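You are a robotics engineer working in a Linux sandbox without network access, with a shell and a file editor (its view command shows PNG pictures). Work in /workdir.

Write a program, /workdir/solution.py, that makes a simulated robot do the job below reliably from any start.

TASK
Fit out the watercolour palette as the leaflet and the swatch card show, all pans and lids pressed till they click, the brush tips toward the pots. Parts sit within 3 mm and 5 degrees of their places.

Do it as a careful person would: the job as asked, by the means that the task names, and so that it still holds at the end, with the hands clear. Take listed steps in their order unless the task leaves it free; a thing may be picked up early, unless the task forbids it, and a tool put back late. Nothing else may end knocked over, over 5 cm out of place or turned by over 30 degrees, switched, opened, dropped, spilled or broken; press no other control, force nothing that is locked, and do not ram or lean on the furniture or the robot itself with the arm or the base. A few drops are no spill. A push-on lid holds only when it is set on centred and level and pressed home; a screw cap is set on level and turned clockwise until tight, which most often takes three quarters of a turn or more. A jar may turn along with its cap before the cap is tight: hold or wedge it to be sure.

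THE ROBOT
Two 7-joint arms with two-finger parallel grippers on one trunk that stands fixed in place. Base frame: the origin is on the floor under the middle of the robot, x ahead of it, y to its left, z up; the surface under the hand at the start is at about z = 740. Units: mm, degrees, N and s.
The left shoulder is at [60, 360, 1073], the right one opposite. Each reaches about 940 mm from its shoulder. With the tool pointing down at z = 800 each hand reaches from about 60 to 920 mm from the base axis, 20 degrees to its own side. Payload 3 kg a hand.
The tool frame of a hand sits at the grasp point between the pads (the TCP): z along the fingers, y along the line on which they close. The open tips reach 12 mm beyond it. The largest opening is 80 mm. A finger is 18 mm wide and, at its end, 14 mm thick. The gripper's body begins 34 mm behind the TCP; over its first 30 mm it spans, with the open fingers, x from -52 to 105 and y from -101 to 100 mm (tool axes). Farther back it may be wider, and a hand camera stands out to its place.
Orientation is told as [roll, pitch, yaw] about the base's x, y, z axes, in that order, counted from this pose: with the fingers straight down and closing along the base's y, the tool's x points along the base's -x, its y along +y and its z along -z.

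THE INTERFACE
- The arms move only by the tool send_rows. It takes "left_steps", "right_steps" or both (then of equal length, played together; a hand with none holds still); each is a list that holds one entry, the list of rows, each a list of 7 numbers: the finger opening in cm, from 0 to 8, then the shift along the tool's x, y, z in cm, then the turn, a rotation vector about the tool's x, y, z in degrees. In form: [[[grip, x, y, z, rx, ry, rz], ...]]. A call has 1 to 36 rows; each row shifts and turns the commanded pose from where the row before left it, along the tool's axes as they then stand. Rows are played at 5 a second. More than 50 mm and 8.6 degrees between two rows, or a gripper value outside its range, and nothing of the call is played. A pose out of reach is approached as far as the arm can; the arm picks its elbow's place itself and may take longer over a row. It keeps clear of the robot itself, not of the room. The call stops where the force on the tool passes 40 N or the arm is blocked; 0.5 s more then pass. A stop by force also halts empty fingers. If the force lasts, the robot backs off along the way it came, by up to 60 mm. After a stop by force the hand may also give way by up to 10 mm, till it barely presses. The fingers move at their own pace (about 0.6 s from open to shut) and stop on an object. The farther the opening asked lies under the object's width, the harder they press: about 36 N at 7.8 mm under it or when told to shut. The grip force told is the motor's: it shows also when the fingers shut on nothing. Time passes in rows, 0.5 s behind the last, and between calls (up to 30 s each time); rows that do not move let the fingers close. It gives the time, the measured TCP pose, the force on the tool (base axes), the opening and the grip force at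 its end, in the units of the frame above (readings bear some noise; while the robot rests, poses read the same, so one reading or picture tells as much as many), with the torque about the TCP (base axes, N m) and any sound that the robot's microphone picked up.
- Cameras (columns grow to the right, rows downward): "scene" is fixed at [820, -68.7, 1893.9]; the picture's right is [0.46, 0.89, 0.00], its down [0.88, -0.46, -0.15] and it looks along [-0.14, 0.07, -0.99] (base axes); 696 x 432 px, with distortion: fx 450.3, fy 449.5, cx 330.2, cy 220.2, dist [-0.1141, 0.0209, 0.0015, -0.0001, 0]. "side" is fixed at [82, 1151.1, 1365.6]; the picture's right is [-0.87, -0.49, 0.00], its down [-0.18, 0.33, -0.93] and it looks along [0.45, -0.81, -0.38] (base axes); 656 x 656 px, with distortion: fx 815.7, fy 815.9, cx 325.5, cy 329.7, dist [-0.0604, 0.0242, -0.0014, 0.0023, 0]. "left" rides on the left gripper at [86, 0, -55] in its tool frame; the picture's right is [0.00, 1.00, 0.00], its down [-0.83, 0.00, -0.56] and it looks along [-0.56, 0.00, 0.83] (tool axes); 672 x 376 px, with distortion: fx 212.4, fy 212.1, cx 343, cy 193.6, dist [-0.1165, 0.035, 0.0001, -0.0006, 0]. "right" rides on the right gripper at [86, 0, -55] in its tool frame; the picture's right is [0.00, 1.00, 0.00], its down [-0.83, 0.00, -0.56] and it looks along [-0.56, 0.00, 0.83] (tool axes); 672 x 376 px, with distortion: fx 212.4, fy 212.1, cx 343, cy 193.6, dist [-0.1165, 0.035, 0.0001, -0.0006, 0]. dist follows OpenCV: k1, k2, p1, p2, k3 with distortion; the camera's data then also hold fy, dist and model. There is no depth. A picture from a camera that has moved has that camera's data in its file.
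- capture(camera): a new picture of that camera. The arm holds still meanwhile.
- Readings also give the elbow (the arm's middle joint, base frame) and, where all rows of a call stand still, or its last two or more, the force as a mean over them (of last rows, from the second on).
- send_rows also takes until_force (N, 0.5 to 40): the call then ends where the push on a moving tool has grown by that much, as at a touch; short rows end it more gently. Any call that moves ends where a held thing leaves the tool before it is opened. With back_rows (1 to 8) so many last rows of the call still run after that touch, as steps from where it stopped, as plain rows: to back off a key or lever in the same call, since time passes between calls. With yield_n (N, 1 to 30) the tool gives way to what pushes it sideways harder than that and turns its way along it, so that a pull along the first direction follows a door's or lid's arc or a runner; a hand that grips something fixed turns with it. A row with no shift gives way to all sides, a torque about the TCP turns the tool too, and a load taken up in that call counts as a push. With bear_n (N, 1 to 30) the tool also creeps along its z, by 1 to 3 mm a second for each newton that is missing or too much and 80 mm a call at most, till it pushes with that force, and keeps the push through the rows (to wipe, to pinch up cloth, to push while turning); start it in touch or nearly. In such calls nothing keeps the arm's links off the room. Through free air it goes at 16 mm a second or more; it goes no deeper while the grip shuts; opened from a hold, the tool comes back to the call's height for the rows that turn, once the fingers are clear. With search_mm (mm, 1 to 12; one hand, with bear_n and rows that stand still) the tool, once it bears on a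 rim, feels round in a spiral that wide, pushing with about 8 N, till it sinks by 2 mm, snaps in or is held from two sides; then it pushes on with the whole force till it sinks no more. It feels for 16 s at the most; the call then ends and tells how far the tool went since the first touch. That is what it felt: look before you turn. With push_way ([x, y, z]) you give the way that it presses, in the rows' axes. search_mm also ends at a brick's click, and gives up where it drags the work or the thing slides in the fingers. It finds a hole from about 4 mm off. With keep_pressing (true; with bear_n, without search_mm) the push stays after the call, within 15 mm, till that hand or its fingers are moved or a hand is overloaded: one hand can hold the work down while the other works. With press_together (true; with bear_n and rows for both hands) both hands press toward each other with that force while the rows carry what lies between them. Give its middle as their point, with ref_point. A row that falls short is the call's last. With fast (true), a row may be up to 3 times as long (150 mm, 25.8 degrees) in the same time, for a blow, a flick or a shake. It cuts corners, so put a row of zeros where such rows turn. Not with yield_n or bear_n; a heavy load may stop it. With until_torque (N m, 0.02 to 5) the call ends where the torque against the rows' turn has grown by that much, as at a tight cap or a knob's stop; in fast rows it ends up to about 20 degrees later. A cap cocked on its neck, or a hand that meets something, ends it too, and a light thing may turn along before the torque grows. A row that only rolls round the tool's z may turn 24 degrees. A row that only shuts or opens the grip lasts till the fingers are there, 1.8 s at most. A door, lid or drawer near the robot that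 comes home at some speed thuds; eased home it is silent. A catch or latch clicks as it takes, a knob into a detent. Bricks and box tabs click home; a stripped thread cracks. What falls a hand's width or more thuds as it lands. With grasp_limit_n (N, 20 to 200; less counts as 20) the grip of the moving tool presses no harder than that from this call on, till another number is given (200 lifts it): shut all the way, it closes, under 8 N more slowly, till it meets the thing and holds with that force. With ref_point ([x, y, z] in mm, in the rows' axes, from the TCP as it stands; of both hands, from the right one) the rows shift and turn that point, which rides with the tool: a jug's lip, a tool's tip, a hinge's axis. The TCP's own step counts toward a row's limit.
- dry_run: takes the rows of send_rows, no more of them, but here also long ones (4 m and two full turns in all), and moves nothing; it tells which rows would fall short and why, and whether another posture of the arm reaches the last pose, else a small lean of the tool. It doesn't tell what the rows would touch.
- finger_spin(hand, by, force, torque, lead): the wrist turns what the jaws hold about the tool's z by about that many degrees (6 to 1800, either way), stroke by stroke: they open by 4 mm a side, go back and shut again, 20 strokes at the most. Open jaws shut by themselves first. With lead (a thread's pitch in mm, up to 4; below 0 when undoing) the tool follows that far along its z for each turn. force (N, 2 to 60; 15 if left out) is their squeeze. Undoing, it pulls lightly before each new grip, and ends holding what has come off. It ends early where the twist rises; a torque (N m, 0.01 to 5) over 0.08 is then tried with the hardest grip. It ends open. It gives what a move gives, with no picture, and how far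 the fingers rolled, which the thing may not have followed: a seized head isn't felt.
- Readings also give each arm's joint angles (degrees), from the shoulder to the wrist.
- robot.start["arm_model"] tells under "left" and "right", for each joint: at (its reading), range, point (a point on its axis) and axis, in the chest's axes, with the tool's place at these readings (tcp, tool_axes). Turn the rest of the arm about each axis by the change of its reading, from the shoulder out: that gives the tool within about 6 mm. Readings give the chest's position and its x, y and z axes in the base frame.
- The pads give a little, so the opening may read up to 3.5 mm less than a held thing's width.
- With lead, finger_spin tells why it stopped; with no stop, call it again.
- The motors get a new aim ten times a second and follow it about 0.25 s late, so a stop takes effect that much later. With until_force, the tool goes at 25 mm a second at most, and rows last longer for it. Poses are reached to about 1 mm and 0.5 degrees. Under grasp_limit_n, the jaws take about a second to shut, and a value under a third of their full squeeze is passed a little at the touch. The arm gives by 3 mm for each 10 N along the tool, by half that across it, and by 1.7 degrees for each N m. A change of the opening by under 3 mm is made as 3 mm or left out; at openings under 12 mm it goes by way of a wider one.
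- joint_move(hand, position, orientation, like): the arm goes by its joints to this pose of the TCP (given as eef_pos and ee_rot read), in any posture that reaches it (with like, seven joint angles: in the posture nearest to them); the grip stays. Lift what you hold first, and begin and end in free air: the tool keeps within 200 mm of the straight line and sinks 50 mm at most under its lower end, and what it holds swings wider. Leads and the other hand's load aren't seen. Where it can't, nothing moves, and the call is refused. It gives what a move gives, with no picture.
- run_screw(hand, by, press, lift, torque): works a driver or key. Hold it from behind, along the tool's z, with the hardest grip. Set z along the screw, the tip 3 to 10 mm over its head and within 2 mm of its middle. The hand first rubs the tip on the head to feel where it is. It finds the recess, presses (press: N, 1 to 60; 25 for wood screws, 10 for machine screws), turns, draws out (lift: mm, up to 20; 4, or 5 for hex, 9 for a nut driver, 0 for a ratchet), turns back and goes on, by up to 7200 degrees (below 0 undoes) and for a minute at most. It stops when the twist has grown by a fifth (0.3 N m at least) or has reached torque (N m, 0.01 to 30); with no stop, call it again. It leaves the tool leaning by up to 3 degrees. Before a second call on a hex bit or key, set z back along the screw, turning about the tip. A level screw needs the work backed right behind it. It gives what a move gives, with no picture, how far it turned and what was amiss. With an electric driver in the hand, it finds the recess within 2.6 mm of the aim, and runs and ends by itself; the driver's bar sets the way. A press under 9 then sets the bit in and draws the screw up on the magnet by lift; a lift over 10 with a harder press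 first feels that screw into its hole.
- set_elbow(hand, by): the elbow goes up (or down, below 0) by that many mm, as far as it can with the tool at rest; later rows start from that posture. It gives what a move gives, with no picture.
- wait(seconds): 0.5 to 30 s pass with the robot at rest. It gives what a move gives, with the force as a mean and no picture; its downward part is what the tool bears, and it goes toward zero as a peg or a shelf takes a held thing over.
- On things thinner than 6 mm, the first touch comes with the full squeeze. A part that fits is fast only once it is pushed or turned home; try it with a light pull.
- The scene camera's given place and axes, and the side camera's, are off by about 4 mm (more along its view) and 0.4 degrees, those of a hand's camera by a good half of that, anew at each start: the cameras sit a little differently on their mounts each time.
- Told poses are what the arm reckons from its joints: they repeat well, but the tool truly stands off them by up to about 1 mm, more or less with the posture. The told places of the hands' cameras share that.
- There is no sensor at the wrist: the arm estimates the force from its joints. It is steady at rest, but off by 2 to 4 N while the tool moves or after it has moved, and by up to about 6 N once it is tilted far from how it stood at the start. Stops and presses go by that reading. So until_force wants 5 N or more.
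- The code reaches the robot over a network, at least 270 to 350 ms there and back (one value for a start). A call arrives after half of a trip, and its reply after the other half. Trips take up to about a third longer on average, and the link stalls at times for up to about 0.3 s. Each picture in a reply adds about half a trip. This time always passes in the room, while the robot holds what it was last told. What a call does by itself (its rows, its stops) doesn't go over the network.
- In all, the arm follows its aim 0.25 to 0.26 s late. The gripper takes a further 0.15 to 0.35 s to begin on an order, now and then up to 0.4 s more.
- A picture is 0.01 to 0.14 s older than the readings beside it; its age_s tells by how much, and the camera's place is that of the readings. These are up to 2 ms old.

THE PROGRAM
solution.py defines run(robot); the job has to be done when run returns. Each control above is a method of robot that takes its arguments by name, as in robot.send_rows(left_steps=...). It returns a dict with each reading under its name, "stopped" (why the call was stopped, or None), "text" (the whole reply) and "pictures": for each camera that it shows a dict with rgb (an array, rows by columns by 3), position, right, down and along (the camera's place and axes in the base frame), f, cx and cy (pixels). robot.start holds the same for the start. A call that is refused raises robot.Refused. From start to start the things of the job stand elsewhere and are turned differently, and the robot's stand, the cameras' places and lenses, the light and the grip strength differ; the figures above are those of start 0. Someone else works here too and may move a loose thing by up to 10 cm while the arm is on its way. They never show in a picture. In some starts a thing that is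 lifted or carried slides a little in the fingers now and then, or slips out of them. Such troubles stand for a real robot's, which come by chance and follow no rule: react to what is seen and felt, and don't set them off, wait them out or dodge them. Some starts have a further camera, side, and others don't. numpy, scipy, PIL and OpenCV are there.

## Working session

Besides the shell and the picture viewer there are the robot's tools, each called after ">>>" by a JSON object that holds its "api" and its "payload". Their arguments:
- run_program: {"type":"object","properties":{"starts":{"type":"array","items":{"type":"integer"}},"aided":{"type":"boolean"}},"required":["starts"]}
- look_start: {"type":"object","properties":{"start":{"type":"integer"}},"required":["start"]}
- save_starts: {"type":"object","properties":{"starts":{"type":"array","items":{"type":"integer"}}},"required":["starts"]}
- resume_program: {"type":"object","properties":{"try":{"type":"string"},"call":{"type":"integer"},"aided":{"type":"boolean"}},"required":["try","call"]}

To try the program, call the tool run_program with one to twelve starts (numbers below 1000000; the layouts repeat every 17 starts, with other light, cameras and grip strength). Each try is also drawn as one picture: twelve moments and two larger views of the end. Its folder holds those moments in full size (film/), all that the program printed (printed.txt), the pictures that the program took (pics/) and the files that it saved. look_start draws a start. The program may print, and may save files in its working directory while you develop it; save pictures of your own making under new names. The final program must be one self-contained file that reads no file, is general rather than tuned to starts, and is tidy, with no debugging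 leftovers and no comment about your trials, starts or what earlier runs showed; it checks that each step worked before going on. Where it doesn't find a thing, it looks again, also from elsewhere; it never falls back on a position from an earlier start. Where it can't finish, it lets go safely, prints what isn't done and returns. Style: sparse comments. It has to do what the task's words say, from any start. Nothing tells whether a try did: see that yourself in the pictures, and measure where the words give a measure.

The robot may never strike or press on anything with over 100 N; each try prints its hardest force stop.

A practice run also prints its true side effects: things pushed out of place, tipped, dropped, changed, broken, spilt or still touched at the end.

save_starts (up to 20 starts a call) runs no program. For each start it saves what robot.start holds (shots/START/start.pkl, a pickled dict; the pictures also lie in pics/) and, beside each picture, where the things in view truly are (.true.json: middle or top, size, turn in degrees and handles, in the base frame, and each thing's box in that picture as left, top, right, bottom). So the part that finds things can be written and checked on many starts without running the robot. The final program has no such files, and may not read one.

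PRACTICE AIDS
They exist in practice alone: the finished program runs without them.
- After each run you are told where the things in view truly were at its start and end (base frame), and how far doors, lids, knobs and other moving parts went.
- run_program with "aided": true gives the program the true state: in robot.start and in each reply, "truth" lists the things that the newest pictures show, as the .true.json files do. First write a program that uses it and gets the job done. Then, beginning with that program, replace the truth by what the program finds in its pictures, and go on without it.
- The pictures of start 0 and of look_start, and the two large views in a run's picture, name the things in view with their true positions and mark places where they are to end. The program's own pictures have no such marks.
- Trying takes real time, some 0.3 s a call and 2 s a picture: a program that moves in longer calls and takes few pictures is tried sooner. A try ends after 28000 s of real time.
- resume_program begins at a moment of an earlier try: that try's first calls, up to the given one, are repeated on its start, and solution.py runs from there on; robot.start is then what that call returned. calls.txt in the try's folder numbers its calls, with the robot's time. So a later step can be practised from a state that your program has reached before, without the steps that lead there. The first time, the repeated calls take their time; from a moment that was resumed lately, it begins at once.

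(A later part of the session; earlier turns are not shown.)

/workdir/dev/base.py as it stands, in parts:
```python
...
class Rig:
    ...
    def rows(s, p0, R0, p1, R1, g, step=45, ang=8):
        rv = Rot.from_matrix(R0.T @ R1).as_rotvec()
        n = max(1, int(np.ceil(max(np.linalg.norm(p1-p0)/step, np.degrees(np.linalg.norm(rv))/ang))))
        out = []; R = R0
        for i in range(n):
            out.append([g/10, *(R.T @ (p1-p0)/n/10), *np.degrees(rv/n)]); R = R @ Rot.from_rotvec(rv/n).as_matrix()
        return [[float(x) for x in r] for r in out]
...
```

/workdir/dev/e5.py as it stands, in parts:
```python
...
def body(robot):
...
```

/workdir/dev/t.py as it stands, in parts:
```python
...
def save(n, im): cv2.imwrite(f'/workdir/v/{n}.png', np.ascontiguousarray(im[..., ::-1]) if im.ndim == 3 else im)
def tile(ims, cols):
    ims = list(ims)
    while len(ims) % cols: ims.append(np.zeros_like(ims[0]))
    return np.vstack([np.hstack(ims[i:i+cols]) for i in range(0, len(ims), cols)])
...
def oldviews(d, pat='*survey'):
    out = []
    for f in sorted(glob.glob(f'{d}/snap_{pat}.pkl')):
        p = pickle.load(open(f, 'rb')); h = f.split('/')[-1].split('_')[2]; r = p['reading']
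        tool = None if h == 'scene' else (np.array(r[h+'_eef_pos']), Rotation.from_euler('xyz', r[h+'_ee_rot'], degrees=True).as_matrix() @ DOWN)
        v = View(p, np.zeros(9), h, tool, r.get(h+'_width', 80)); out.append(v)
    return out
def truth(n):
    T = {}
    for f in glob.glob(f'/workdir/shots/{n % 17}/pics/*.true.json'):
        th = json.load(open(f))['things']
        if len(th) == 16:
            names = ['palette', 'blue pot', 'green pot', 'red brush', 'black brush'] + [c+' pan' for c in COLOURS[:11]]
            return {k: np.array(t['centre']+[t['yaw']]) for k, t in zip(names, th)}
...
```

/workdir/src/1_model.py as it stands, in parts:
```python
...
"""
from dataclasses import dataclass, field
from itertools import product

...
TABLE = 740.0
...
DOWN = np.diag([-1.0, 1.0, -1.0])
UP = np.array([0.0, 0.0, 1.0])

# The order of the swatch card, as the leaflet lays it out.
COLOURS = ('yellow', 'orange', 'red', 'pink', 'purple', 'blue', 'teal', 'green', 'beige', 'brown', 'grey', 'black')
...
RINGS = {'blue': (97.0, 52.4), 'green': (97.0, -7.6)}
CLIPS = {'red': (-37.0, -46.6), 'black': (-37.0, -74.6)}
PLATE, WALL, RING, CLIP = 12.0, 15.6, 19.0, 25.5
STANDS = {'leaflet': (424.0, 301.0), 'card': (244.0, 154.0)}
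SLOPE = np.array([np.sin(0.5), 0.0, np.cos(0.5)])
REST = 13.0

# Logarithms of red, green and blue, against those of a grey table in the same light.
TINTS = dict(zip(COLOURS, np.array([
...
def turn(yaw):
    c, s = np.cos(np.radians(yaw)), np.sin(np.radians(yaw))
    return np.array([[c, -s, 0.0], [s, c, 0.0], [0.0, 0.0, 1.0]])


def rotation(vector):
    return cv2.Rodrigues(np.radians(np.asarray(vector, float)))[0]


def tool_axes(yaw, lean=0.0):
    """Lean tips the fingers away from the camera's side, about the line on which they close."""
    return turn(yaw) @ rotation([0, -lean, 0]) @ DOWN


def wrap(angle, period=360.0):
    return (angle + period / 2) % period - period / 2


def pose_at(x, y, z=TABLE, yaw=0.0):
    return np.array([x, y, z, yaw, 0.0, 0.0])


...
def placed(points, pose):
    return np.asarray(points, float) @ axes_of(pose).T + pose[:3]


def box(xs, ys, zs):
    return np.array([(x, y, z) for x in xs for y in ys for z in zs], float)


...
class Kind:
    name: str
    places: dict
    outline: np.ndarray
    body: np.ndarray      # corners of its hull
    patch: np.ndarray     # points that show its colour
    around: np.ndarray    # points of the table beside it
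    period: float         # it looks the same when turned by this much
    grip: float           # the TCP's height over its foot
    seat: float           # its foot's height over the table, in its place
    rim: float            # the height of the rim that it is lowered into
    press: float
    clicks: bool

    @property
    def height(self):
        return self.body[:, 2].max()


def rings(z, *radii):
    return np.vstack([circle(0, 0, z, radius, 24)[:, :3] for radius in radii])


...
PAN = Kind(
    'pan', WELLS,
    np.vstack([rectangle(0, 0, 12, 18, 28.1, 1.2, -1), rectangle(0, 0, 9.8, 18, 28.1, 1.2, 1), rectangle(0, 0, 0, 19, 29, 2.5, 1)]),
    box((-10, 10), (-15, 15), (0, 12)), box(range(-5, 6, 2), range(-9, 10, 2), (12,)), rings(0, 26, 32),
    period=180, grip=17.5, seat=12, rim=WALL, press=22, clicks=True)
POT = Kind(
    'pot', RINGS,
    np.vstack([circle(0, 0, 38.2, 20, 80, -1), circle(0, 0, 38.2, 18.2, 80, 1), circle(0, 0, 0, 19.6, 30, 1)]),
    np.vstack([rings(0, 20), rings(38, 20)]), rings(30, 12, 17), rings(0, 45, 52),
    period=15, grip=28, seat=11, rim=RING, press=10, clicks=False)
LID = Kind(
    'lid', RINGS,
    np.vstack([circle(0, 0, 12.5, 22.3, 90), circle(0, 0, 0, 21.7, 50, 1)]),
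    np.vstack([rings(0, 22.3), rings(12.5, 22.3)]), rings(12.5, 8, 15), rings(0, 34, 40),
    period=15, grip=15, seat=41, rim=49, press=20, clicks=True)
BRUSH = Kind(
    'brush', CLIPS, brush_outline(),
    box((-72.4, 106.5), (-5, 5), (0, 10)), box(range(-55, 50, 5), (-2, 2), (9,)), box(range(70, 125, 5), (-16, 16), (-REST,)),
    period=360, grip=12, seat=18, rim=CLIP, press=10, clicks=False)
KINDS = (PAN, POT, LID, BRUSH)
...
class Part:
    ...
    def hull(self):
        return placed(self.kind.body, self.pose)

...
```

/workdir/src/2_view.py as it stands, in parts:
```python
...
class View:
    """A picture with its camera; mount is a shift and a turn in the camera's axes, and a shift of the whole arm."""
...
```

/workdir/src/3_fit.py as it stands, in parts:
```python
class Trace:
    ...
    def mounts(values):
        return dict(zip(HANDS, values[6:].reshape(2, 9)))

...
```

```bash
cd /workdir; cat > src/5_arms.py <<'E'
class Trouble(Exception):
    """A step did not go as planned."""


def side_of(hand):
    return 1 if hand == 'left' else -1


def shoulder(hand):
    return np.array([60.0, 360.0 * side_of(hand), 1073.0])


def mid_yaw(hand, stance):
    """The yaw at which the last joint stands in the middle of its range. A stance is the TCP's x, y, z, yaw and lean."""
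    x, y, _ = stance[:3] - shoulder(hand)
    return np.degrees(np.arctan2(y, x)) - 45 * side_of(hand)


def unwound(hand, stance):
    middle = mid_yaw(hand, stance)
    return np.array([*stance[:3], middle + wrap(stance[3] - middle), stance[4]])


def strain(hand, stance):
    """How near a stance is to the limits of the arm; infinite beyond them."""
    flange = stance[:3] - 210 * tool_axes(*stance[3:])[:, 2]
    out = flange - shoulder(hand)
    stretch = np.hypot(np.hypot(*out[:2]) - 88, out[2])
    twist = abs(wrap(stance[3] - mid_yaw(hand, flange)))
    if not 235 < stretch < 704 or twist > 154:
        return np.inf
    return max(stretch - 670, 0) / 8 + max(twist - 120, 0) / 15


class Arms:
    """Moves the hands through stances in the calibrated frame, and keeps track of what they were last told."""

    def __init__(self, robot):
        self.robot, self.reading = robot, robot.start
        self.mounts = {hand: np.zeros(9) for hand in HANDS}
        self.aims = {hand: self.told(hand) for hand in HANDS}
        self.openings = {hand: min(self.width(hand), 80.0) for hand in HANDS}
        self.clicked = False

    def told(self, hand):
        axes = Rotation.from_euler('xyz', self.reading[f'{hand}_ee_rot'], degrees=True).as_matrix() @ DOWN
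        return np.array(self.reading[f'{hand}_eef_pos'], float), axes

    def tool(self, hand):
        place, axes = self.told(hand)
        return place + self.mounts[hand][6:], axes

    def stance(self, hand, aimed=False):
        place, axes = self.aims[hand] if aimed else self.told(hand)
        angles = np.degrees([np.arctan2(-axes[0, 1], axes[1, 1]), np.arctan2(-axes[2, 0], -axes[2, 2])])
        return unwound(hand, np.array([*(place + self.mounts[hand][6:]), *angles]))

    def width(self, hand):
        return float(self.reading[f'{hand}_width'])

    def view(self, hand, pictures=None):
        pictures = pictures or self.robot.capture(camera=hand)['pictures']
        return View(pictures[hand], self.mounts[hand], hand, self.tool(hand), self.width(hand))

    def play(self, hand, rows, **options):
        for first in range(0, len(rows), 36):
            steps = [[self.openings[hand] / 10, *map(float, row)] for row in rows[first:first + 36]]
            self.reading = self.robot.send_rows(**{f'{hand}_steps': [steps]}, **options)
            self.clicked |= 'snap' in self.reading['text']
            note_call(self, hand, options)  #D
            if self.reading['stopped']:
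                self.aims[hand] = self.told(hand)
                raise Trouble(self.reading['stopped'])

    def move(self, hand, goal, pace=45.0, **options):
        start, goal = self.stance(hand, aimed=True), unwound(hand, goal)
        count = int(max(np.linalg.norm(goal[:3] - start[:3]) / pace, np.linalg.norm(goal[3:] - start[3:]) / 7.8)) + 1
        (place, axes), rows = self.aims[hand], []
        for stance in np.linspace(start, goal, count + 1)[1:]:
            next_place, next_axes = stance[:3] - self.mounts[hand][6:], tool_axes(*stance[3:])
            rows.append([*(axes.T @ (next_place - place) / 10), *turn_between(axes, next_axes)])
            place, axes = next_place, next_axes
        self.play(hand, rows + [np.zeros(6)], **options)
        reached, turned = self.told(hand)
        miss, twist = reached - place, turn_between(axes, turned)
        note('      move', hand, goal, 'miss', miss, twist)  #D
        if np.linalg.norm(miss) > 5 or np.linalg.norm(twist) > 3:
            self.aims[hand] = reached, turned
            raise Trouble('the hand fell short')
        self.aims[hand] = place + miss / 5, axes @ rotation(twist / 5)

    def rise(self, hand, z, pace=25.0, **options):
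        stance = self.stance(hand, aimed=True)
        if abs(z - stance[2]) > 1:
            self.move(hand, np.array([*stance[:2], z, *stance[3:]]), pace, **options)

    def grip(self, hand, opening):
        self.openings[hand] = opening
        self.play(hand, np.zeros((3, 6)))
        if np.linalg.norm(self.aims[hand][0] - self.told(hand)[0]) > 1.5:
            self.aims[hand] = self.told(hand)

    def bear(self, hand, force, **options):
        """Creeps straight down till the hand pushes with that force."""
        way = [float(c) for c in -self.told(hand)[1][2]]
        self.play(hand, np.zeros((8, 6)), bear_n=force, push_way=way, **(options or {'yield_n': 2}))
        self.aims[hand] = self.told(hand)
        note('      bear', force, options, self.stance(hand), self.reading[f'{hand}_contact_force'], self.clicked)  #D


E
cat > src/6_room.py <<'E'
def hand_points(opening):
    """The underside of a hand, in its tool frame."""
    points = [box(np.linspace(-32, 32, 5), np.linspace(-101, 101, 15), (-34,)), box((-32, 32), (-101, -50, 50, 101), (-110,)),
              box((70, 88, 106), (-18, 0, 18), (-40, -90)), box((-52,), (-20, 0, 20), (-45, -110)), rings(-150, 65), rings(-260, 65)]
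    for side in (-1, 1):
        points += [box(np.linspace(-half, half, 4), side * (opening / 2 + np.array(out)), (z,))
                   for half, out, z in ((9, (0, 7, 14), 12.7), (11, (16, 22), -10), (12, (16, 28), -21))]
    return np.vstack(points)


def block(pose, x, y, half_x, half_y, top, radius=0.0):
    """An upright prism with round corners, in the axes of a pose."""
    return (*(turn(pose[3]) @ (x, y, 0) + pose[:3])[:2], pose[3], half_x, half_y, radius, pose[2] + top)


def part_block(part):
    low, high = part.kind.body.min(0), part.kind.body.max(0)
    top = part.hull()[:, 2].max() - part.pose[2]
    if part.kind in (POT, LID):
        return block(part.pose, 0, 0, 0, 0, top, high[0])
    return block(part.pose, (low[0] + high[0]) / 2, 0, (high[0] - low[0]) / 2, high[1], top)


def palette_blocks(pose):
    return ([block(pose, 0, 0, 145, 92, PLATE), block(pose, -48.5, 25.5, 83, 46, WALL)]
            + [block(pose, u, v, 0, 0, RING, 24) for u, v in RINGS.values()]
            + [block(pose, u + along, v, 5, 9, CLIP) for u, v in CLIPS.values() for along in (-41, 41)])


def rest_blocks(brush):
    return [block(brush, 3, 0, 55, 12, 7 - REST)] + [block(brush, along, 0, 6, 9, 8) for along in (-41, 41)]


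def stand_blocks(pose, width, length):
    depth = length * SLOPE[0]
    return [block(pose, (x + depth) / 2 + 20, 0, (depth - x) / 2 + 20, width / 2, min(x + 8, depth) / np.tan(0.5) + 8, 6)
            for x in np.arange(0, depth, 8)]


def gaps(points, blocks):
    """For each point and block, how far the point lies beside the block, and how far above it."""
    dx, dy = points[:, :1] - blocks[:, 0], points[:, 1:2] - blocks[:, 1]
    c, s = np.cos(np.radians(blocks[:, 2])), np.sin(np.radians(blocks[:, 2]))
    beside = np.hypot(np.maximum(np.abs(dx * c + dy * s) - blocks[:, 3], 0), np.maximum(np.abs(dy * c - dx * s) - blocks[:, 4], 0))
    return beside - blocks[:, 5], points[:, 2:] - blocks[:, 6]


def at_stance(points, stance):
    return points @ tool_axes(*stance[3:]).T + stance[:3]


def awkwardness(hand, stance, opening, blocks, least=1.0):
    """Grows as the arm nears its limits and the hand nears other things; infinite where it cannot stand so."""
    cost = strain(hand, stance)
    if cost < np.inf:
        beside, above = gaps(at_stance(hand_points(opening), stance), blocks)
        room = np.maximum(beside, above + 3).min(0)
        cost += (np.clip(least + 8 - room, 0, None) ** 2).sum() / 12 if room.min() > least else np.inf
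    return cost


def lowest_way(stances, points, blocks):
    """The least height of the TCP at which the points clear everything along a way."""
    height = -np.inf
    for start, end in zip(stances, stances[1:]):
        for stance in np.linspace(start, end, 2 + int(max(np.linalg.norm(end[:2] - start[:2]) / 15, abs(end[3:] - start[3:]).max() / 6))):
            beside, above = gaps(at_stance(points, stance), blocks)
            height = max(height, stance[2] + 8 - above[beside < 14].min())
    return height


def look_stance(place, distance, yaw, lean):
    """Puts a place a little under the middle of the hand camera's picture, clear of the fingers."""
    axes = tool_axes(yaw, lean)
    return np.array([*(place - axes @ ((86, 0, -55) + distance * np.array([-0.45, 0, 0.89]))), yaw, lean])


@dataclass
class Grasp:
    hand: str
    turn: float       # the tool's yaw less the part's, where it lies
    lean: float
    width: float
    goal: np.ndarray = None    # the pose that it is carried to

    def stance(self, kind, pose):
        s, c = np.sin(np.radians(self.lean)), np.cos(np.radians(self.lean))
        touch = (max(kind.grip - kind.height, -10) + 12.7) / 2
        height = max(pose[2] + kind.grip, TABLE + 14.4) + 9 * abs(s) - 12.7 * (1 - c)
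        place = pose[:3] - turn(pose[3] + self.turn) @ (touch * s, 0, 0)
        return np.array([*place[:2], height, pose[3] + self.turn, self.lean])


def grasps(kind, pose, blocks, leans, crosswise=False):
    """Each way to take a part where it lies, with its cost. Crosswise lets in those with which it cannot be put in its place."""
    found = []
    for hand, lean, turned in product(HANDS, leans, range(0, 360, 15 if kind in (POT, LID) else 90 if crosswise and kind is PAN else 180)):
        narrow = kind is PAN and turned % 180 > 0
        grasp = Grasp(hand, turned, lean, 2 * kind.body[:, 0 if narrow else 1].max())
        cost = awkwardness(hand, grasp.stance(kind, pose), grasp.width + OPEN, blocks) + abs(lean) / 3
        if cost < np.inf:
            found.append((cost, grasp))
    return sorted(found, key=lambda f: f[0])


def straight_move(kind, pose, goal, middle, blocks, leans):
    """The best grasp that serves both to take a part and to put it in its place, if there is one."""
    takes, best = grasps(kind, pose, blocks, leans), (np.inf, None)
    for hand, lean in {(grasp.hand, grasp.lean) for _, grasp in takes}:
        puts = {}
        for yaw in range(0, 360, min(kind.period, 180)):
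            put = Grasp(hand, yaw, lean, 2 * kind.body[:, 1].max())
            stance = put.stance(kind, goal)
            camera = at_stance(np.array([86.0, 0, -55]), stance)
            cost = awkwardness(hand, stance, put.width + kind.release, blocks) + np.linalg.norm((camera - middle)[:2]) / 40
            puts[yaw] = cost, unwound(hand, stance)[3]
        for (cost, grasp), (yaw, (more, ending)) in product(takes, puts.items()):
            if (grasp.hand, grasp.lean) == (hand, lean) and (yaw - grasp.turn) % kind.period == 0:
                cost += more + abs(ending - unwound(hand, grasp.stance(kind, pose))[3]) / 90
                if cost < best[0]:
                    best = cost, replace(grasp, goal=goal + np.array([0, 0, 0, yaw - grasp.turn, 0, 0]))
    return best[1]


def free_spots(kind, near, blocks):
    """Poses on the bare table, the nearest first."""
    places = box(range(400, 741, 30), range(-420, 421, 30), (TABLE,))
    room = gaps(places, blocks[1:])[0].min(1)
    for i in np.argsort(np.linalg.norm(places - near[:3], axis=1) - np.minimum(room, 70)):
        for turned in (0, 30, -30, 60, -60, 90, -90, 135, -135, 180) if room[i] > 38 else ():
            pose = pose_at(*places[i], near[3] + turned)
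            if gaps(placed(kind.outline[::5, :3], pose), blocks[1:])[0].min() > 18:
                yield pose


def plan_move(kind, pose, goal, middle, blocks, directly=True):
    """A grasp that brings a part to its place, or else to a spot from which another grasp does."""
    for leans in ((0,), (10, 20)):
        grasp = straight_move(kind, pose, goal, middle, blocks, leans) if directly else None
        if grasp:
            return grasp
        for _, grasp in grasps(kind, pose, blocks, (0, 10, 20, -10, -20, -35), crosswise=True)[:4]:
            near = np.array([*(pose[:3] + goal[:3]) / 2, pose[3]])
            for spot in islice(free_spots(kind, near, blocks), 400):
                if (awkwardness(grasp.hand, grasp.stance(kind, spot), grasp.width + OPEN, blocks) < 5
                        and straight_move(kind, spot, goal, middle, blocks, leans)):
                    return replace(grasp, goal=spot)
    return None


E
python - <<'E'
s=open('/workdir/src/1_model.py').read()
s=s.replace('import dataclass, field\nfrom itertools import product','import dataclass, field, replace\nfrom itertools import islice, product')
s=s.replace('REST = 13.0\n','REST = 13.0\nOPEN = 12.0\n')
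s=s.replace('''def wrap(angle''','''def turn_between(axes, other):
    return Rotation.from_matrix(axes.T @ other).as_rotvec(degrees=True)


def wrap(angle''')
s=s.replace('''    press: float
    clicks: bool
''','''    release: float        # how far the fingers may open there
    press: float
    clicks: bool
''')
s=s.replace('rim=WALL, press','rim=WALL, release=7, press').replace('rim=RING, press','rim=RING, release=10, press').replace('rim=49, press','rim=49, release=9, press').replace('rim=CLIP, press','rim=CLIP, release=4, press')
s+='\n\n'
open('/workdir/src/1_model.py','w').write(s)
E
cat > src/0_dev.py <<'E'
E
cat >> dev/t.py <<'E'
def note(*a): print(*a)
def note_call(*a): pass
E
rm src/0_dev.py
cat > /tmp/a.py <<'E'
exec(open('/workdir/dev/t.py').read())
T=pickle.load(open('dev/truth.pkl','rb')); S=pickle.load(open('dev/stands.pkl','rb'))
K={k.name:k for k in KINDS}
for n in range(17):
    pal=pose_at(*T[n]['palette'][:2],TABLE,T[n]['palette'][3]); parts={}
    for name,t in T[n].items():
        if name!='palette':
            c,k=name.split(); P=pose_at(*t[:2],TABLE,t[3] if k in('pan','brush') else 0)
            if k=='brush': P[:3]=placed((-17,0,13),P)
            parts[name]=Part(K[k],P,1,c)
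    fixed=[block(pose_at(0,0),0,0,5000,5000,0)]+palette_blocks(pal)+sum((stand_blocks(S[n][k],*STANDS[k]) for k in STANDS),[])+sum((rest_blocks(p.pose) for p in parts.values() if p.kind is BRUSH),[])
    out=[]; t0=time.time()
    for kind in KINDS:
        for c,(u,v) in kind.places.items():
            p=parts[f'{c} {kind.name}']; goal=pose_at(*placed((u,v,kind.seat),pal),pal[3])
            B=np.array(fixed+[part_block(q) for q in parts.values() if q is not p and not (kind is LID and q.name==c+' pot')])
            for step in range(3):
                g=plan_move(kind,p.pose,goal,pal[:3],B)
                if g is None: out.append(p.name+' NONE'); break
                final=g.goal[2]>TABLE+1
                if not final or g.lean: out.append('%s %s t%d l%d→%s'%(p.name,g.hand[0],g.turn,g.lean,'home' if final else np.round(g.goal[:2]).astype(int)))
                p.pose=g.goal
                if final: break
    print(n,'%.0fs'%(time.time()-t0),'; '.join(out))
E
python /tmp/a.py
```

```text
0 0s blue pot r t0 l10→[ 730 -240]; red brush NONE
1 0s yellow pan r t90 l0→[490 -60]; purple pan l t0 l-20→[670 210]
2 0s red pan r t0 l0→[ 580 -180]; purple pan l t180 l10→[700 210]; blue pan r t0 l-20→[ 730 -210]; beige pan r t180 l10→[ 730 -210]
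3 0s red pan r t0 l10→[610  90]; green pot r t0 l10→[ 730 -300]
4 9s yellow pan r t180 l10→home; orange pan l t0 l10→home; red brush NONE
5 0s pink pan l t90 l-20→[ 730 -120]; beige pan r t90 l20→[ 730 -150]; brown pan l t270 l20→[730 150]; blue pot r t30 l20→[ 580 -120]
6 0s orange pan l t0 l10→[610 150]; blue pan r t180 l10→[ 730 -210]; grey pan l t180 l-35→[730 150]; black pan r t270 l10→[ 730 -150]; blue pot r t0 l10→[ 730 -210]
7 0s red brush NONE
8 0s green pan l t90 l20→[640   0]; grey pan l t90 l10→[640  30]; red brush NONE
9 0s purple pan l t90 l0→[700  60]; brown pan l t270 l20→[640 240]; red brush NONE
10 0s beige pan r t270 l0→[ 730 -240]; grey pan l t270 l10→[700  30]; blue pot r t0 l20→[ 670 -270]
11 0s red pan r t270 l-35→[550 -60]; blue pan r t270 l10→[ 730 -210]; grey pan l t180 l-35→[610 210]
12 0s green pan r t90 l0→[ 520 -150]
13 0s brown pan l t0 l10→[700  90]; green lid r t45 l20→[ 640 -150]
14 0s yellow pan r t270 l10→[ 550 -180]; orange pan l t90 l0→[550 210]
15 0s green pot r t0 l20→[ 730 -300]; red brush NONE
16 0s yellow pan r t90 l0→[700  90]; purple pan l t180 l10→[730  90]
```

```bash
cd /workdir; cat > /tmp/a.py <<'E'
exec(open('/workdir/dev/t.py').read())
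C=pickle.load(open('dev/cal.pkl','rb'))
vs=oldviews('runs/009_start0','*left*')
print(len(vs))
save('a',tile([top(cv2.resize(v.rgb,None,fx=1.5,fy=1.5,interpolation=cv2.INTER_CUBIC)) for v in (vs[0],vs[1],vs[6],vs[7],vs[3],vs[-1])],2))
E
python /tmp/a.py
```

```text
14
```

View /workdir/v/a.png

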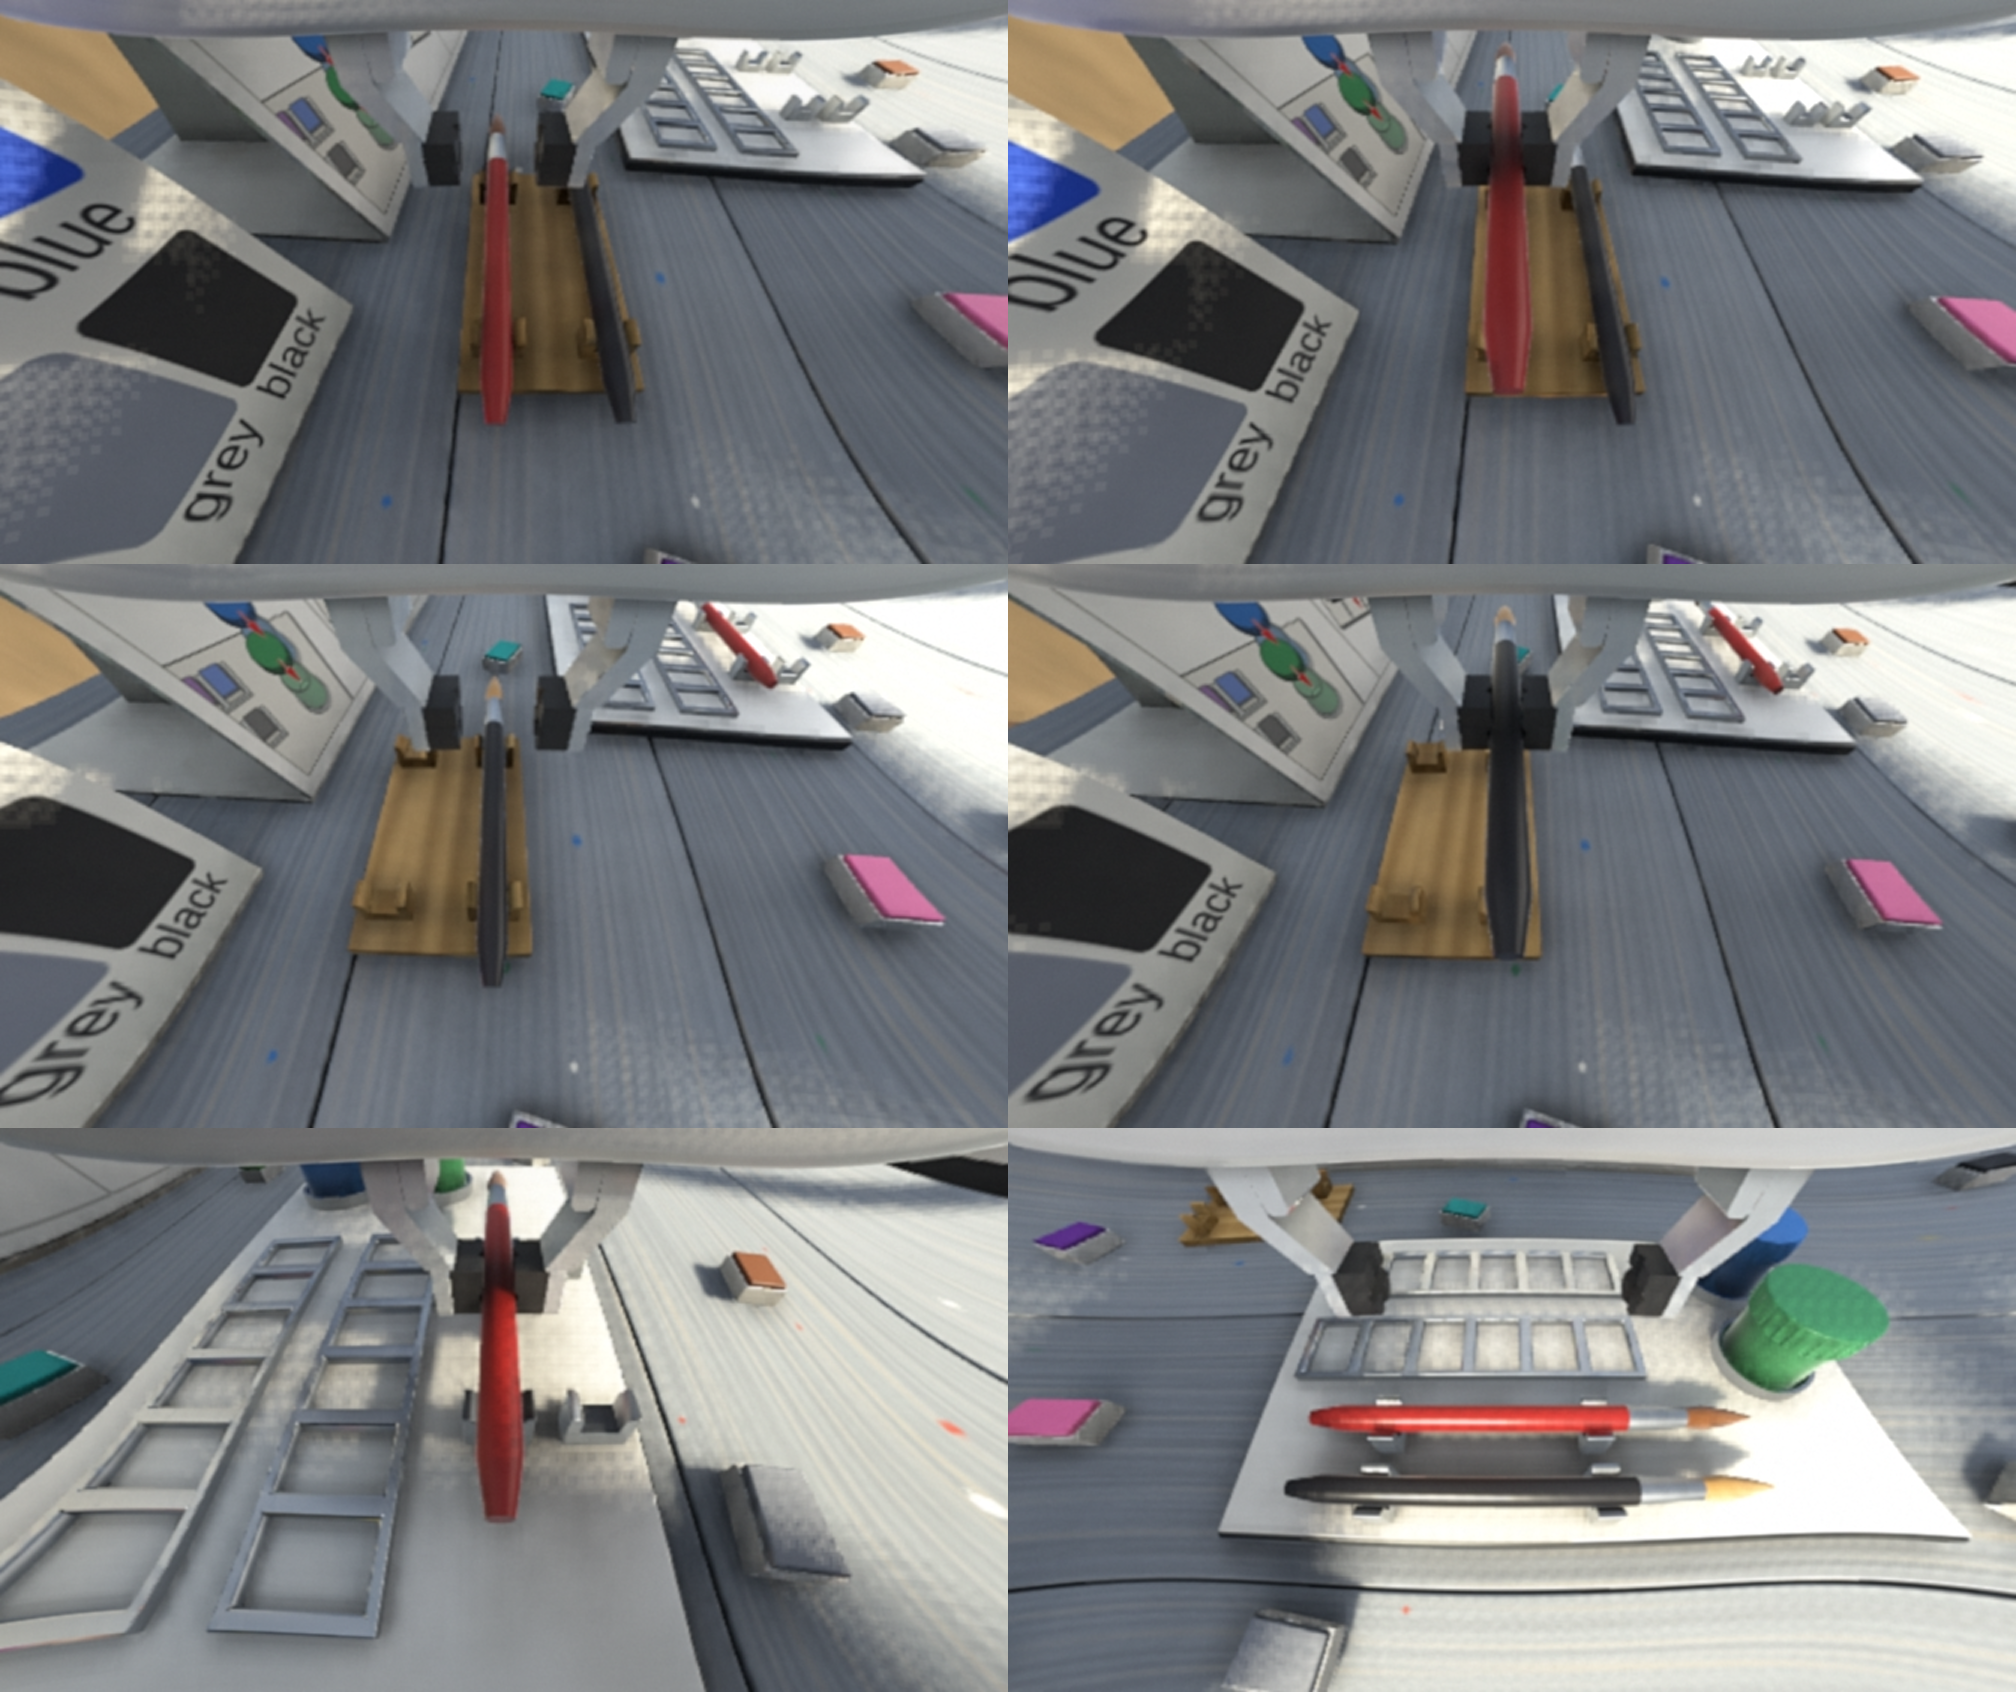

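```bash
cd /workdir; python - <<'E'
s=open('src/1_model.py').read()
s=s.replace('''def tool_axes(yaw, lean=0.0):
    """Lean tips the fingers away from the camera's side, about the line on which they close."""
    return turn(yaw) @ rotation([0, -lean, 0]) @ DOWN
''','''def tool_axes(yaw, lean, roll):
    """Lean tips the fingers away from the camera's side, about the line on which they close; roll tips that line."""
    return turn(yaw) @ rotation([0, -lean, 0]) @ rotation([roll, 0, 0]) @ DOWN
''').replace('OPEN = 12.0','OPEN = 10.0').replace('grip=12, seat=18','grip=13, seat=18')
open('src/1_model.py','w').write(s)
s=open('src/5_arms.py').read()
s=s.replace("A stance is the TCP's x, y, z, yaw and lean.","A stance is the TCP's place, yaw, lean and roll.")
s=s.replace("middle + wrap(stance[3] - middle), stance[4]])","middle + wrap(stance[3] - middle), *stance[4:]])")
s=s.replace("angles = np.degrees([np.arctan2(-axes[0, 1], axes[1, 1]), np.arctan2(-axes[2, 0], -axes[2, 2])])","angles = Rotation.from_matrix(axes @ DOWN).as_euler('ZYX', degrees=True) * (1, -1, 1)")
open('src/5_arms.py','w').write(s)
s=open('src/6_room.py').read()
s=s.replace('''    return [block(brush, 3, 0, 55, 12, 7 - REST)] +''','''    return [block(brush, 3, 0, 55, 12, 6 - REST)] +''')
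s=s.replace('''    return [block(pose, (x + depth) / 2 + 20, 0, (depth - x) / 2 + 20, width / 2, min(x + 8, depth) / np.tan(0.5) + 8, 6)
            for x in np.arange(0, depth, 8)]''','''    return [block(pose, (x + depth) / 2 + 20, 0, (depth - x) / 2 + 20, width / 2, min(x + 5, depth) / np.tan(0.5) + 4, 3)
            for x in np.arange(0, depth, 5)]''')
s=s.replace("axes = tool_axes(yaw, lean)\n    return np.array([*(place - axes @ ((86, 0, -55) + distance * np.array([-0.45, 0, 0.89]))), yaw, lean])","axes = tool_axes(yaw, lean, 0)\n    return np.array([*(place - axes @ (CAMERA + distance * np.array([-0.45, 0, 0.89]))), yaw, lean, 0])")
i=s.index('@dataclass\nclass Grasp'); j=s.index('def free_spots')
s=s[:i]+'''@dataclass
class Grasp:
    hand: str
    turn: float       # the tool's yaw less the part's
    lean: float
    roll: float       # only for a brush, which may turn about its axis on the way
    width: float
    goal: np.ndarray = None    # the pose that it is carried to

    def stance(self, kind, pose):
        axes = tool_axes(pose[3] + self.turn, self.lean, self.roll)
        touch = (max(kind.grip - kind.height, -10) + 12.7) / 2
        height = max(pose[2] + kind.grip, TABLE + 14.4) + 9 * abs(axes[2, 0]) - 12.7 * (1 + axes[2, 2])
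        return np.array([*(pose[:2] - touch * axes[:2, 2]), height, pose[3] + self.turn, self.lean, self.roll])


def grasps(kind, pose, blocks, leans, crosswise=False):
    """Each way to take a part where it lies, with its cost. Crosswise lets in those with which it cannot be put in its place."""
    found = []
    turns = range(0, 360, 15 if kind in (POT, LID) else 90 if crosswise and kind is PAN else 180)
    for hand, turned, lean, roll in product(HANDS, turns, leans, (0, 8, -8, 16, -16) if kind is BRUSH else (0,)):
        grasp = Grasp(hand, turned, lean, roll, 2 * kind.body[:, 0 if kind is PAN and turned % 180 else 1].max())
        cost = awkwardness(hand, grasp.stance(kind, pose), grasp.width + OPEN, blocks) + (abs(lean) + abs(roll)) / 3
        if cost < np.inf:
            found.append((cost, grasp))
    return sorted(found, key=lambda f: f[0])


def straight_move(kind, pose, goal, middle, blocks, leans):
    """The best grasp that serves both to take a part and to put it in its place, if there is one."""
    takes, best = grasps(kind, pose, blocks, leans), (np.inf, None)
    for hand, lean in sorted({(grasp.hand, grasp.lean) for _, grasp in takes}):
        puts = {}
        for yaw in range(0, 360, min(kind.period, 180)):
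            put = Grasp(hand, yaw, lean, 0, 2 * kind.body[:, 1].max())
            stance = put.stance(kind, goal)
            aside = np.linalg.norm((at_stance(CAMERA, stance) - middle)[:2])
            puts[yaw] = awkwardness(hand, stance, put.width + kind.release, blocks) + aside / 40, unwound(hand, stance)[3]
        for (cost, grasp), (yaw, (more, ending)) in product(takes, puts.items()):
            if (grasp.hand, grasp.lean) == (hand, lean) and (yaw - grasp.turn) % kind.period == 0:
                cost += more + abs(ending - unwound(hand, grasp.stance(kind, pose))[3]) / 90
                if cost < best[0]:
                    best = cost, replace(grasp, goal=goal + np.array([0, 0, 0, yaw - grasp.turn, 0, 0]))
    return best[1]


'''+s[j:]
s=s.replace("awkwardness(grasp.hand, grasp.stance(kind, spot),","awkwardness(grasp.hand, replace(grasp, roll=0).stance(kind, spot),")
open('src/6_room.py','w').write(s)
s=open('src/1_model.py').read()
s=s.replace("UP = np.array([0.0, 0.0, 1.0])\n","UP = np.array([0.0, 0.0, 1.0])\nCAMERA = np.array([86.0, 0.0, -55.0])\n")
open('src/1_model.py','w').write(s)
E
sed -i "s/if not final or g.lean: out.append('%s %s t%d l%d→%s'%(p.name,g.hand\[0\],g.turn,g.lean,/if not final or g.lean or g.roll: out.append('%s %s t%d l%d r%d→%s'%(p.name,g.hand[0],g.turn,g.lean,g.roll,/" /tmp/a.py; cp /tmp/a.py dev/plan.py; python dev/plan.py
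```

```text
14
```

```bash
cd /workdir; cat > dev/plan.py <<'E'
exec(open('/workdir/dev/t.py').read())
T=pickle.load(open('dev/truth.pkl','rb')); S=pickle.load(open('dev/stands.pkl','rb'))
K={k.name:k for k in KINDS}
for n in range(17):
    pal=pose_at(*T[n]['palette'][:2],TABLE,T[n]['palette'][3]); parts={}
    for name,t in T[n].items():
        if name!='palette':
            c,k=name.split(); P=pose_at(*t[:2],TABLE,t[3] if k in('pan','brush') else 0)
            if k=='brush': P[:3]=placed((-17,0,13),P)
            parts[name]=Part(K[k],P,1,c)
    fixed=[block(pose_at(0,0),0,0,5000,5000,0)]+palette_blocks(pal)+sum((stand_blocks(S[n][k],*STANDS[k]) for k in STANDS),[])+sum((rest_blocks(p.pose) for p in parts.values() if p.kind is BRUSH),[])
    out=[]; t0=time.time()
    for kind in KINDS:
        for c,(u,v) in kind.places.items():
            p=parts[f'{c} {kind.name}']; goal=pose_at(*placed((u,v,kind.seat),pal),pal[3])
            B=np.array(fixed+[part_block(q) for q in parts.values() if q is not p and not (kind is LID and q.name==c+' pot')])
            for step in range(3):
                g=plan_move(kind,p.pose,goal,pal[:3],B)
                if g is None: out.append(p.name+' NONE'); break
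                final=g.goal[2]>TABLE+1
                if not final or g.lean or g.roll: out.append('%s %s t%d l%d r%d→%s'%(p.name,g.hand[0],g.turn,g.lean,g.roll,'home' if final else np.round(g.goal[:2]).astype(int)))
                p.pose=g.goal
                if final: break
    print(n,'%.0fs'%(time.time()-t0),'; '.join(out))
E
python dev/plan.py
```

```text
0 0s blue pot r t0 l10 r0→[ 730 -240]; red brush l t0 l0 r16→home
1 0s yellow pan r t90 l0 r0→[490 -60]; purple pan l t0 l-20 r0→[670 210]
2 1s red pan r t0 l0 r0→[ 580 -180]; purple pan l t180 l10 r0→[700 210]; blue pan r t0 l-20 r0→[ 730 -210]; beige pan r t0 l-10 r0→[ 730 -210]
3 0s red pan r t0 l10 r0→[610  90]; green pot r t0 l10 r0→[ 730 -300]
4 0s yellow pan r t90 l0 r0→[ 610 -180]
5 1s pink pan l t90 l-20 r0→[ 730 -120]; beige pan r t90 l20 r0→[ 730 -150]; brown pan l t270 l20 r0→[730 150]; blue pot r t30 l20 r0→[ 580 -120]
6 0s orange pan l t0 l10 r0→[610 150]; blue pan r t180 l10 r0→[ 730 -210]; grey pan l t180 l-20 r0→[730 150]; black pan r t270 l10 r0→[ 730 -150]; blue pot r t0 l10 r0→[ 730 -210]
7 0s red brush l t0 l20 r16→[700 180]
8 0s green pan l t90 l20 r0→[640   0]; grey pan l t90 l0 r0→[640  30]; red brush l t0 l0 r16→home
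9 0s purple pan l t90 l0 r0→[700  60]; brown pan l t270 l20 r0→[640 240]; red brush l t0 l0 r16→home
10 0s beige pan r t270 l0 r0→[ 730 -240]; grey pan l t270 l10 r0→[700  30]; blue pot r t0 l20 r0→[ 670 -270]
11 1s red pan r t180 l20 r0→[550 -60]; blue pan r t90 l-10 r0→[ 730 -210]; grey pan l t180 l-20 r0→[610 210]
12 0s green pan r t90 l0 r0→[ 520 -150]
13 0s brown pan l t0 l10 r0→[700  90]; green lid r t45 l20 r0→[ 640 -150]
14 0s yellow pan r t270 l10 r0→[ 550 -180]; orange pan l t90 l0 r0→[550 210]
15 0s green pot r t0 l20 r0→[ 730 -300]; red brush l t0 l0 r16→home
16 0s yellow pan r t90 l0 r0→[700  90]; purple pan l t180 l10 r0→[730  90]
```

```bash
cd /workdir; df -h . | tail -1; du -sh runs/009_start0 runs/009_start0/pics; ls runs/009_start0/pics | head; cat runs/009_start0/pics/$(ls runs/009_start0/pics | grep json | sed -n 8p) | head -c 700; echo; head -12 runs/009_start0/calls.txt | cut -c1-200; python - <<'E'
import pickle
d=pickle.load(open('/workdir/runs/009_start0/snap_001_right_held.pkl','rb'))
print({k:v for k,v in d.items() if k not in('rgb','reading')}); print(d['reading']['text'])
E
```

```text
/dev/vda        252G  2.3G   79G   3% /
47M	runs/009_start0
000_left.json
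000_left.png
000_right.json
000_right.png
000_scene.json
000_scene.png
000_side.json
000_side.png
007_right.json
007_right.png
{"position": [542.9, -95.0, 821.6], "right": [-0.0011, 1.0, 0.0008], "down": [0.6538, 0.0002, 0.7567], "along": [0.7567, 0.0014, -0.6538], "f": 212.4, "cx": 343.0, "cy": 193.6, "fy": 212.1, "dist": [-0.1165, 0.035, 0.0001, -0.0006, 0], "model": "radial", "age_s": 0.053}
1 2.3 s send_rows
2 2.6 s dry_run
3 2.9 s dry_run
4 5.9 s send_rows
5 7.2 s send_rows
6 7.5 s capture
7 9.1 s send_rows
8 10.9 s send_rows
9 12.3 s send_rows
10 12.6 s capture
11 16.5 s send_rows
12 17.8 s send_rows
{'position': array([ 765.7, -421.4,  850.4]), 'right': array([-5.e-04,  1.e+00,  7.e-04]), 'down': array([ 6.533e-01, -2.000e-04,  7.571e-01]), 'along': array([ 0.7571,  0.0008, -0.6533]), 'f': 212.4, 'cx': 343.0, 'cy': 193.6, 'fy': 212.1, 'dist': array([-1.165e-01,  3.500e-02,  1.000e-04, -6.000e-04,  0.000e+00]), 'model': 'radial', 'age_s': 0.039, 'reply': {'stopped': None, 'text': 'taken', 'taken': ''}}
clock: 12.3
left_eef_pos: [399.8, 519.2, 950.5]
left_ee_rot: [0.0, 0.0, -0.1]
left_contact_force: [0.0, -0.5, 1.2]
left_wrist_torque: [0.13, -0.01, 0.01]
left_width: 80.0
left_finger_force: 0.0
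left_joint angles: [-10.1, -19.3, -16.2, 158.5, -8.2, 40.3, -19.2]
left_elbow: [27.0, 377.0, 1396.9]
right_eef_pos: [862.6, -421.8, 819.7]
right_ee_rot: [-0.1, -15.0, 0.0]
right_contact_force: [0.7, 0.8, -1.4]
right_wrist_torque: [-0.16, 0.06, -0.22]
right_width: 39.4
right_finger_force: 36.3
right_joint angles: [-4.3, 58.6, -0.4, 69.3, 2.3, 37.3, -6.1]
right_elbow: [371.9, -383.9, 1167.1]
right joints allow a turn about the tool's z of: [140.0, -220.0]
chest position: [0.1, 0.0, 1073.1]
chest axes: [[1.0, 0.0, 0.0], [0.0, 1.0, 0.0001], [0.0, -0.0001, 1.0]]
```

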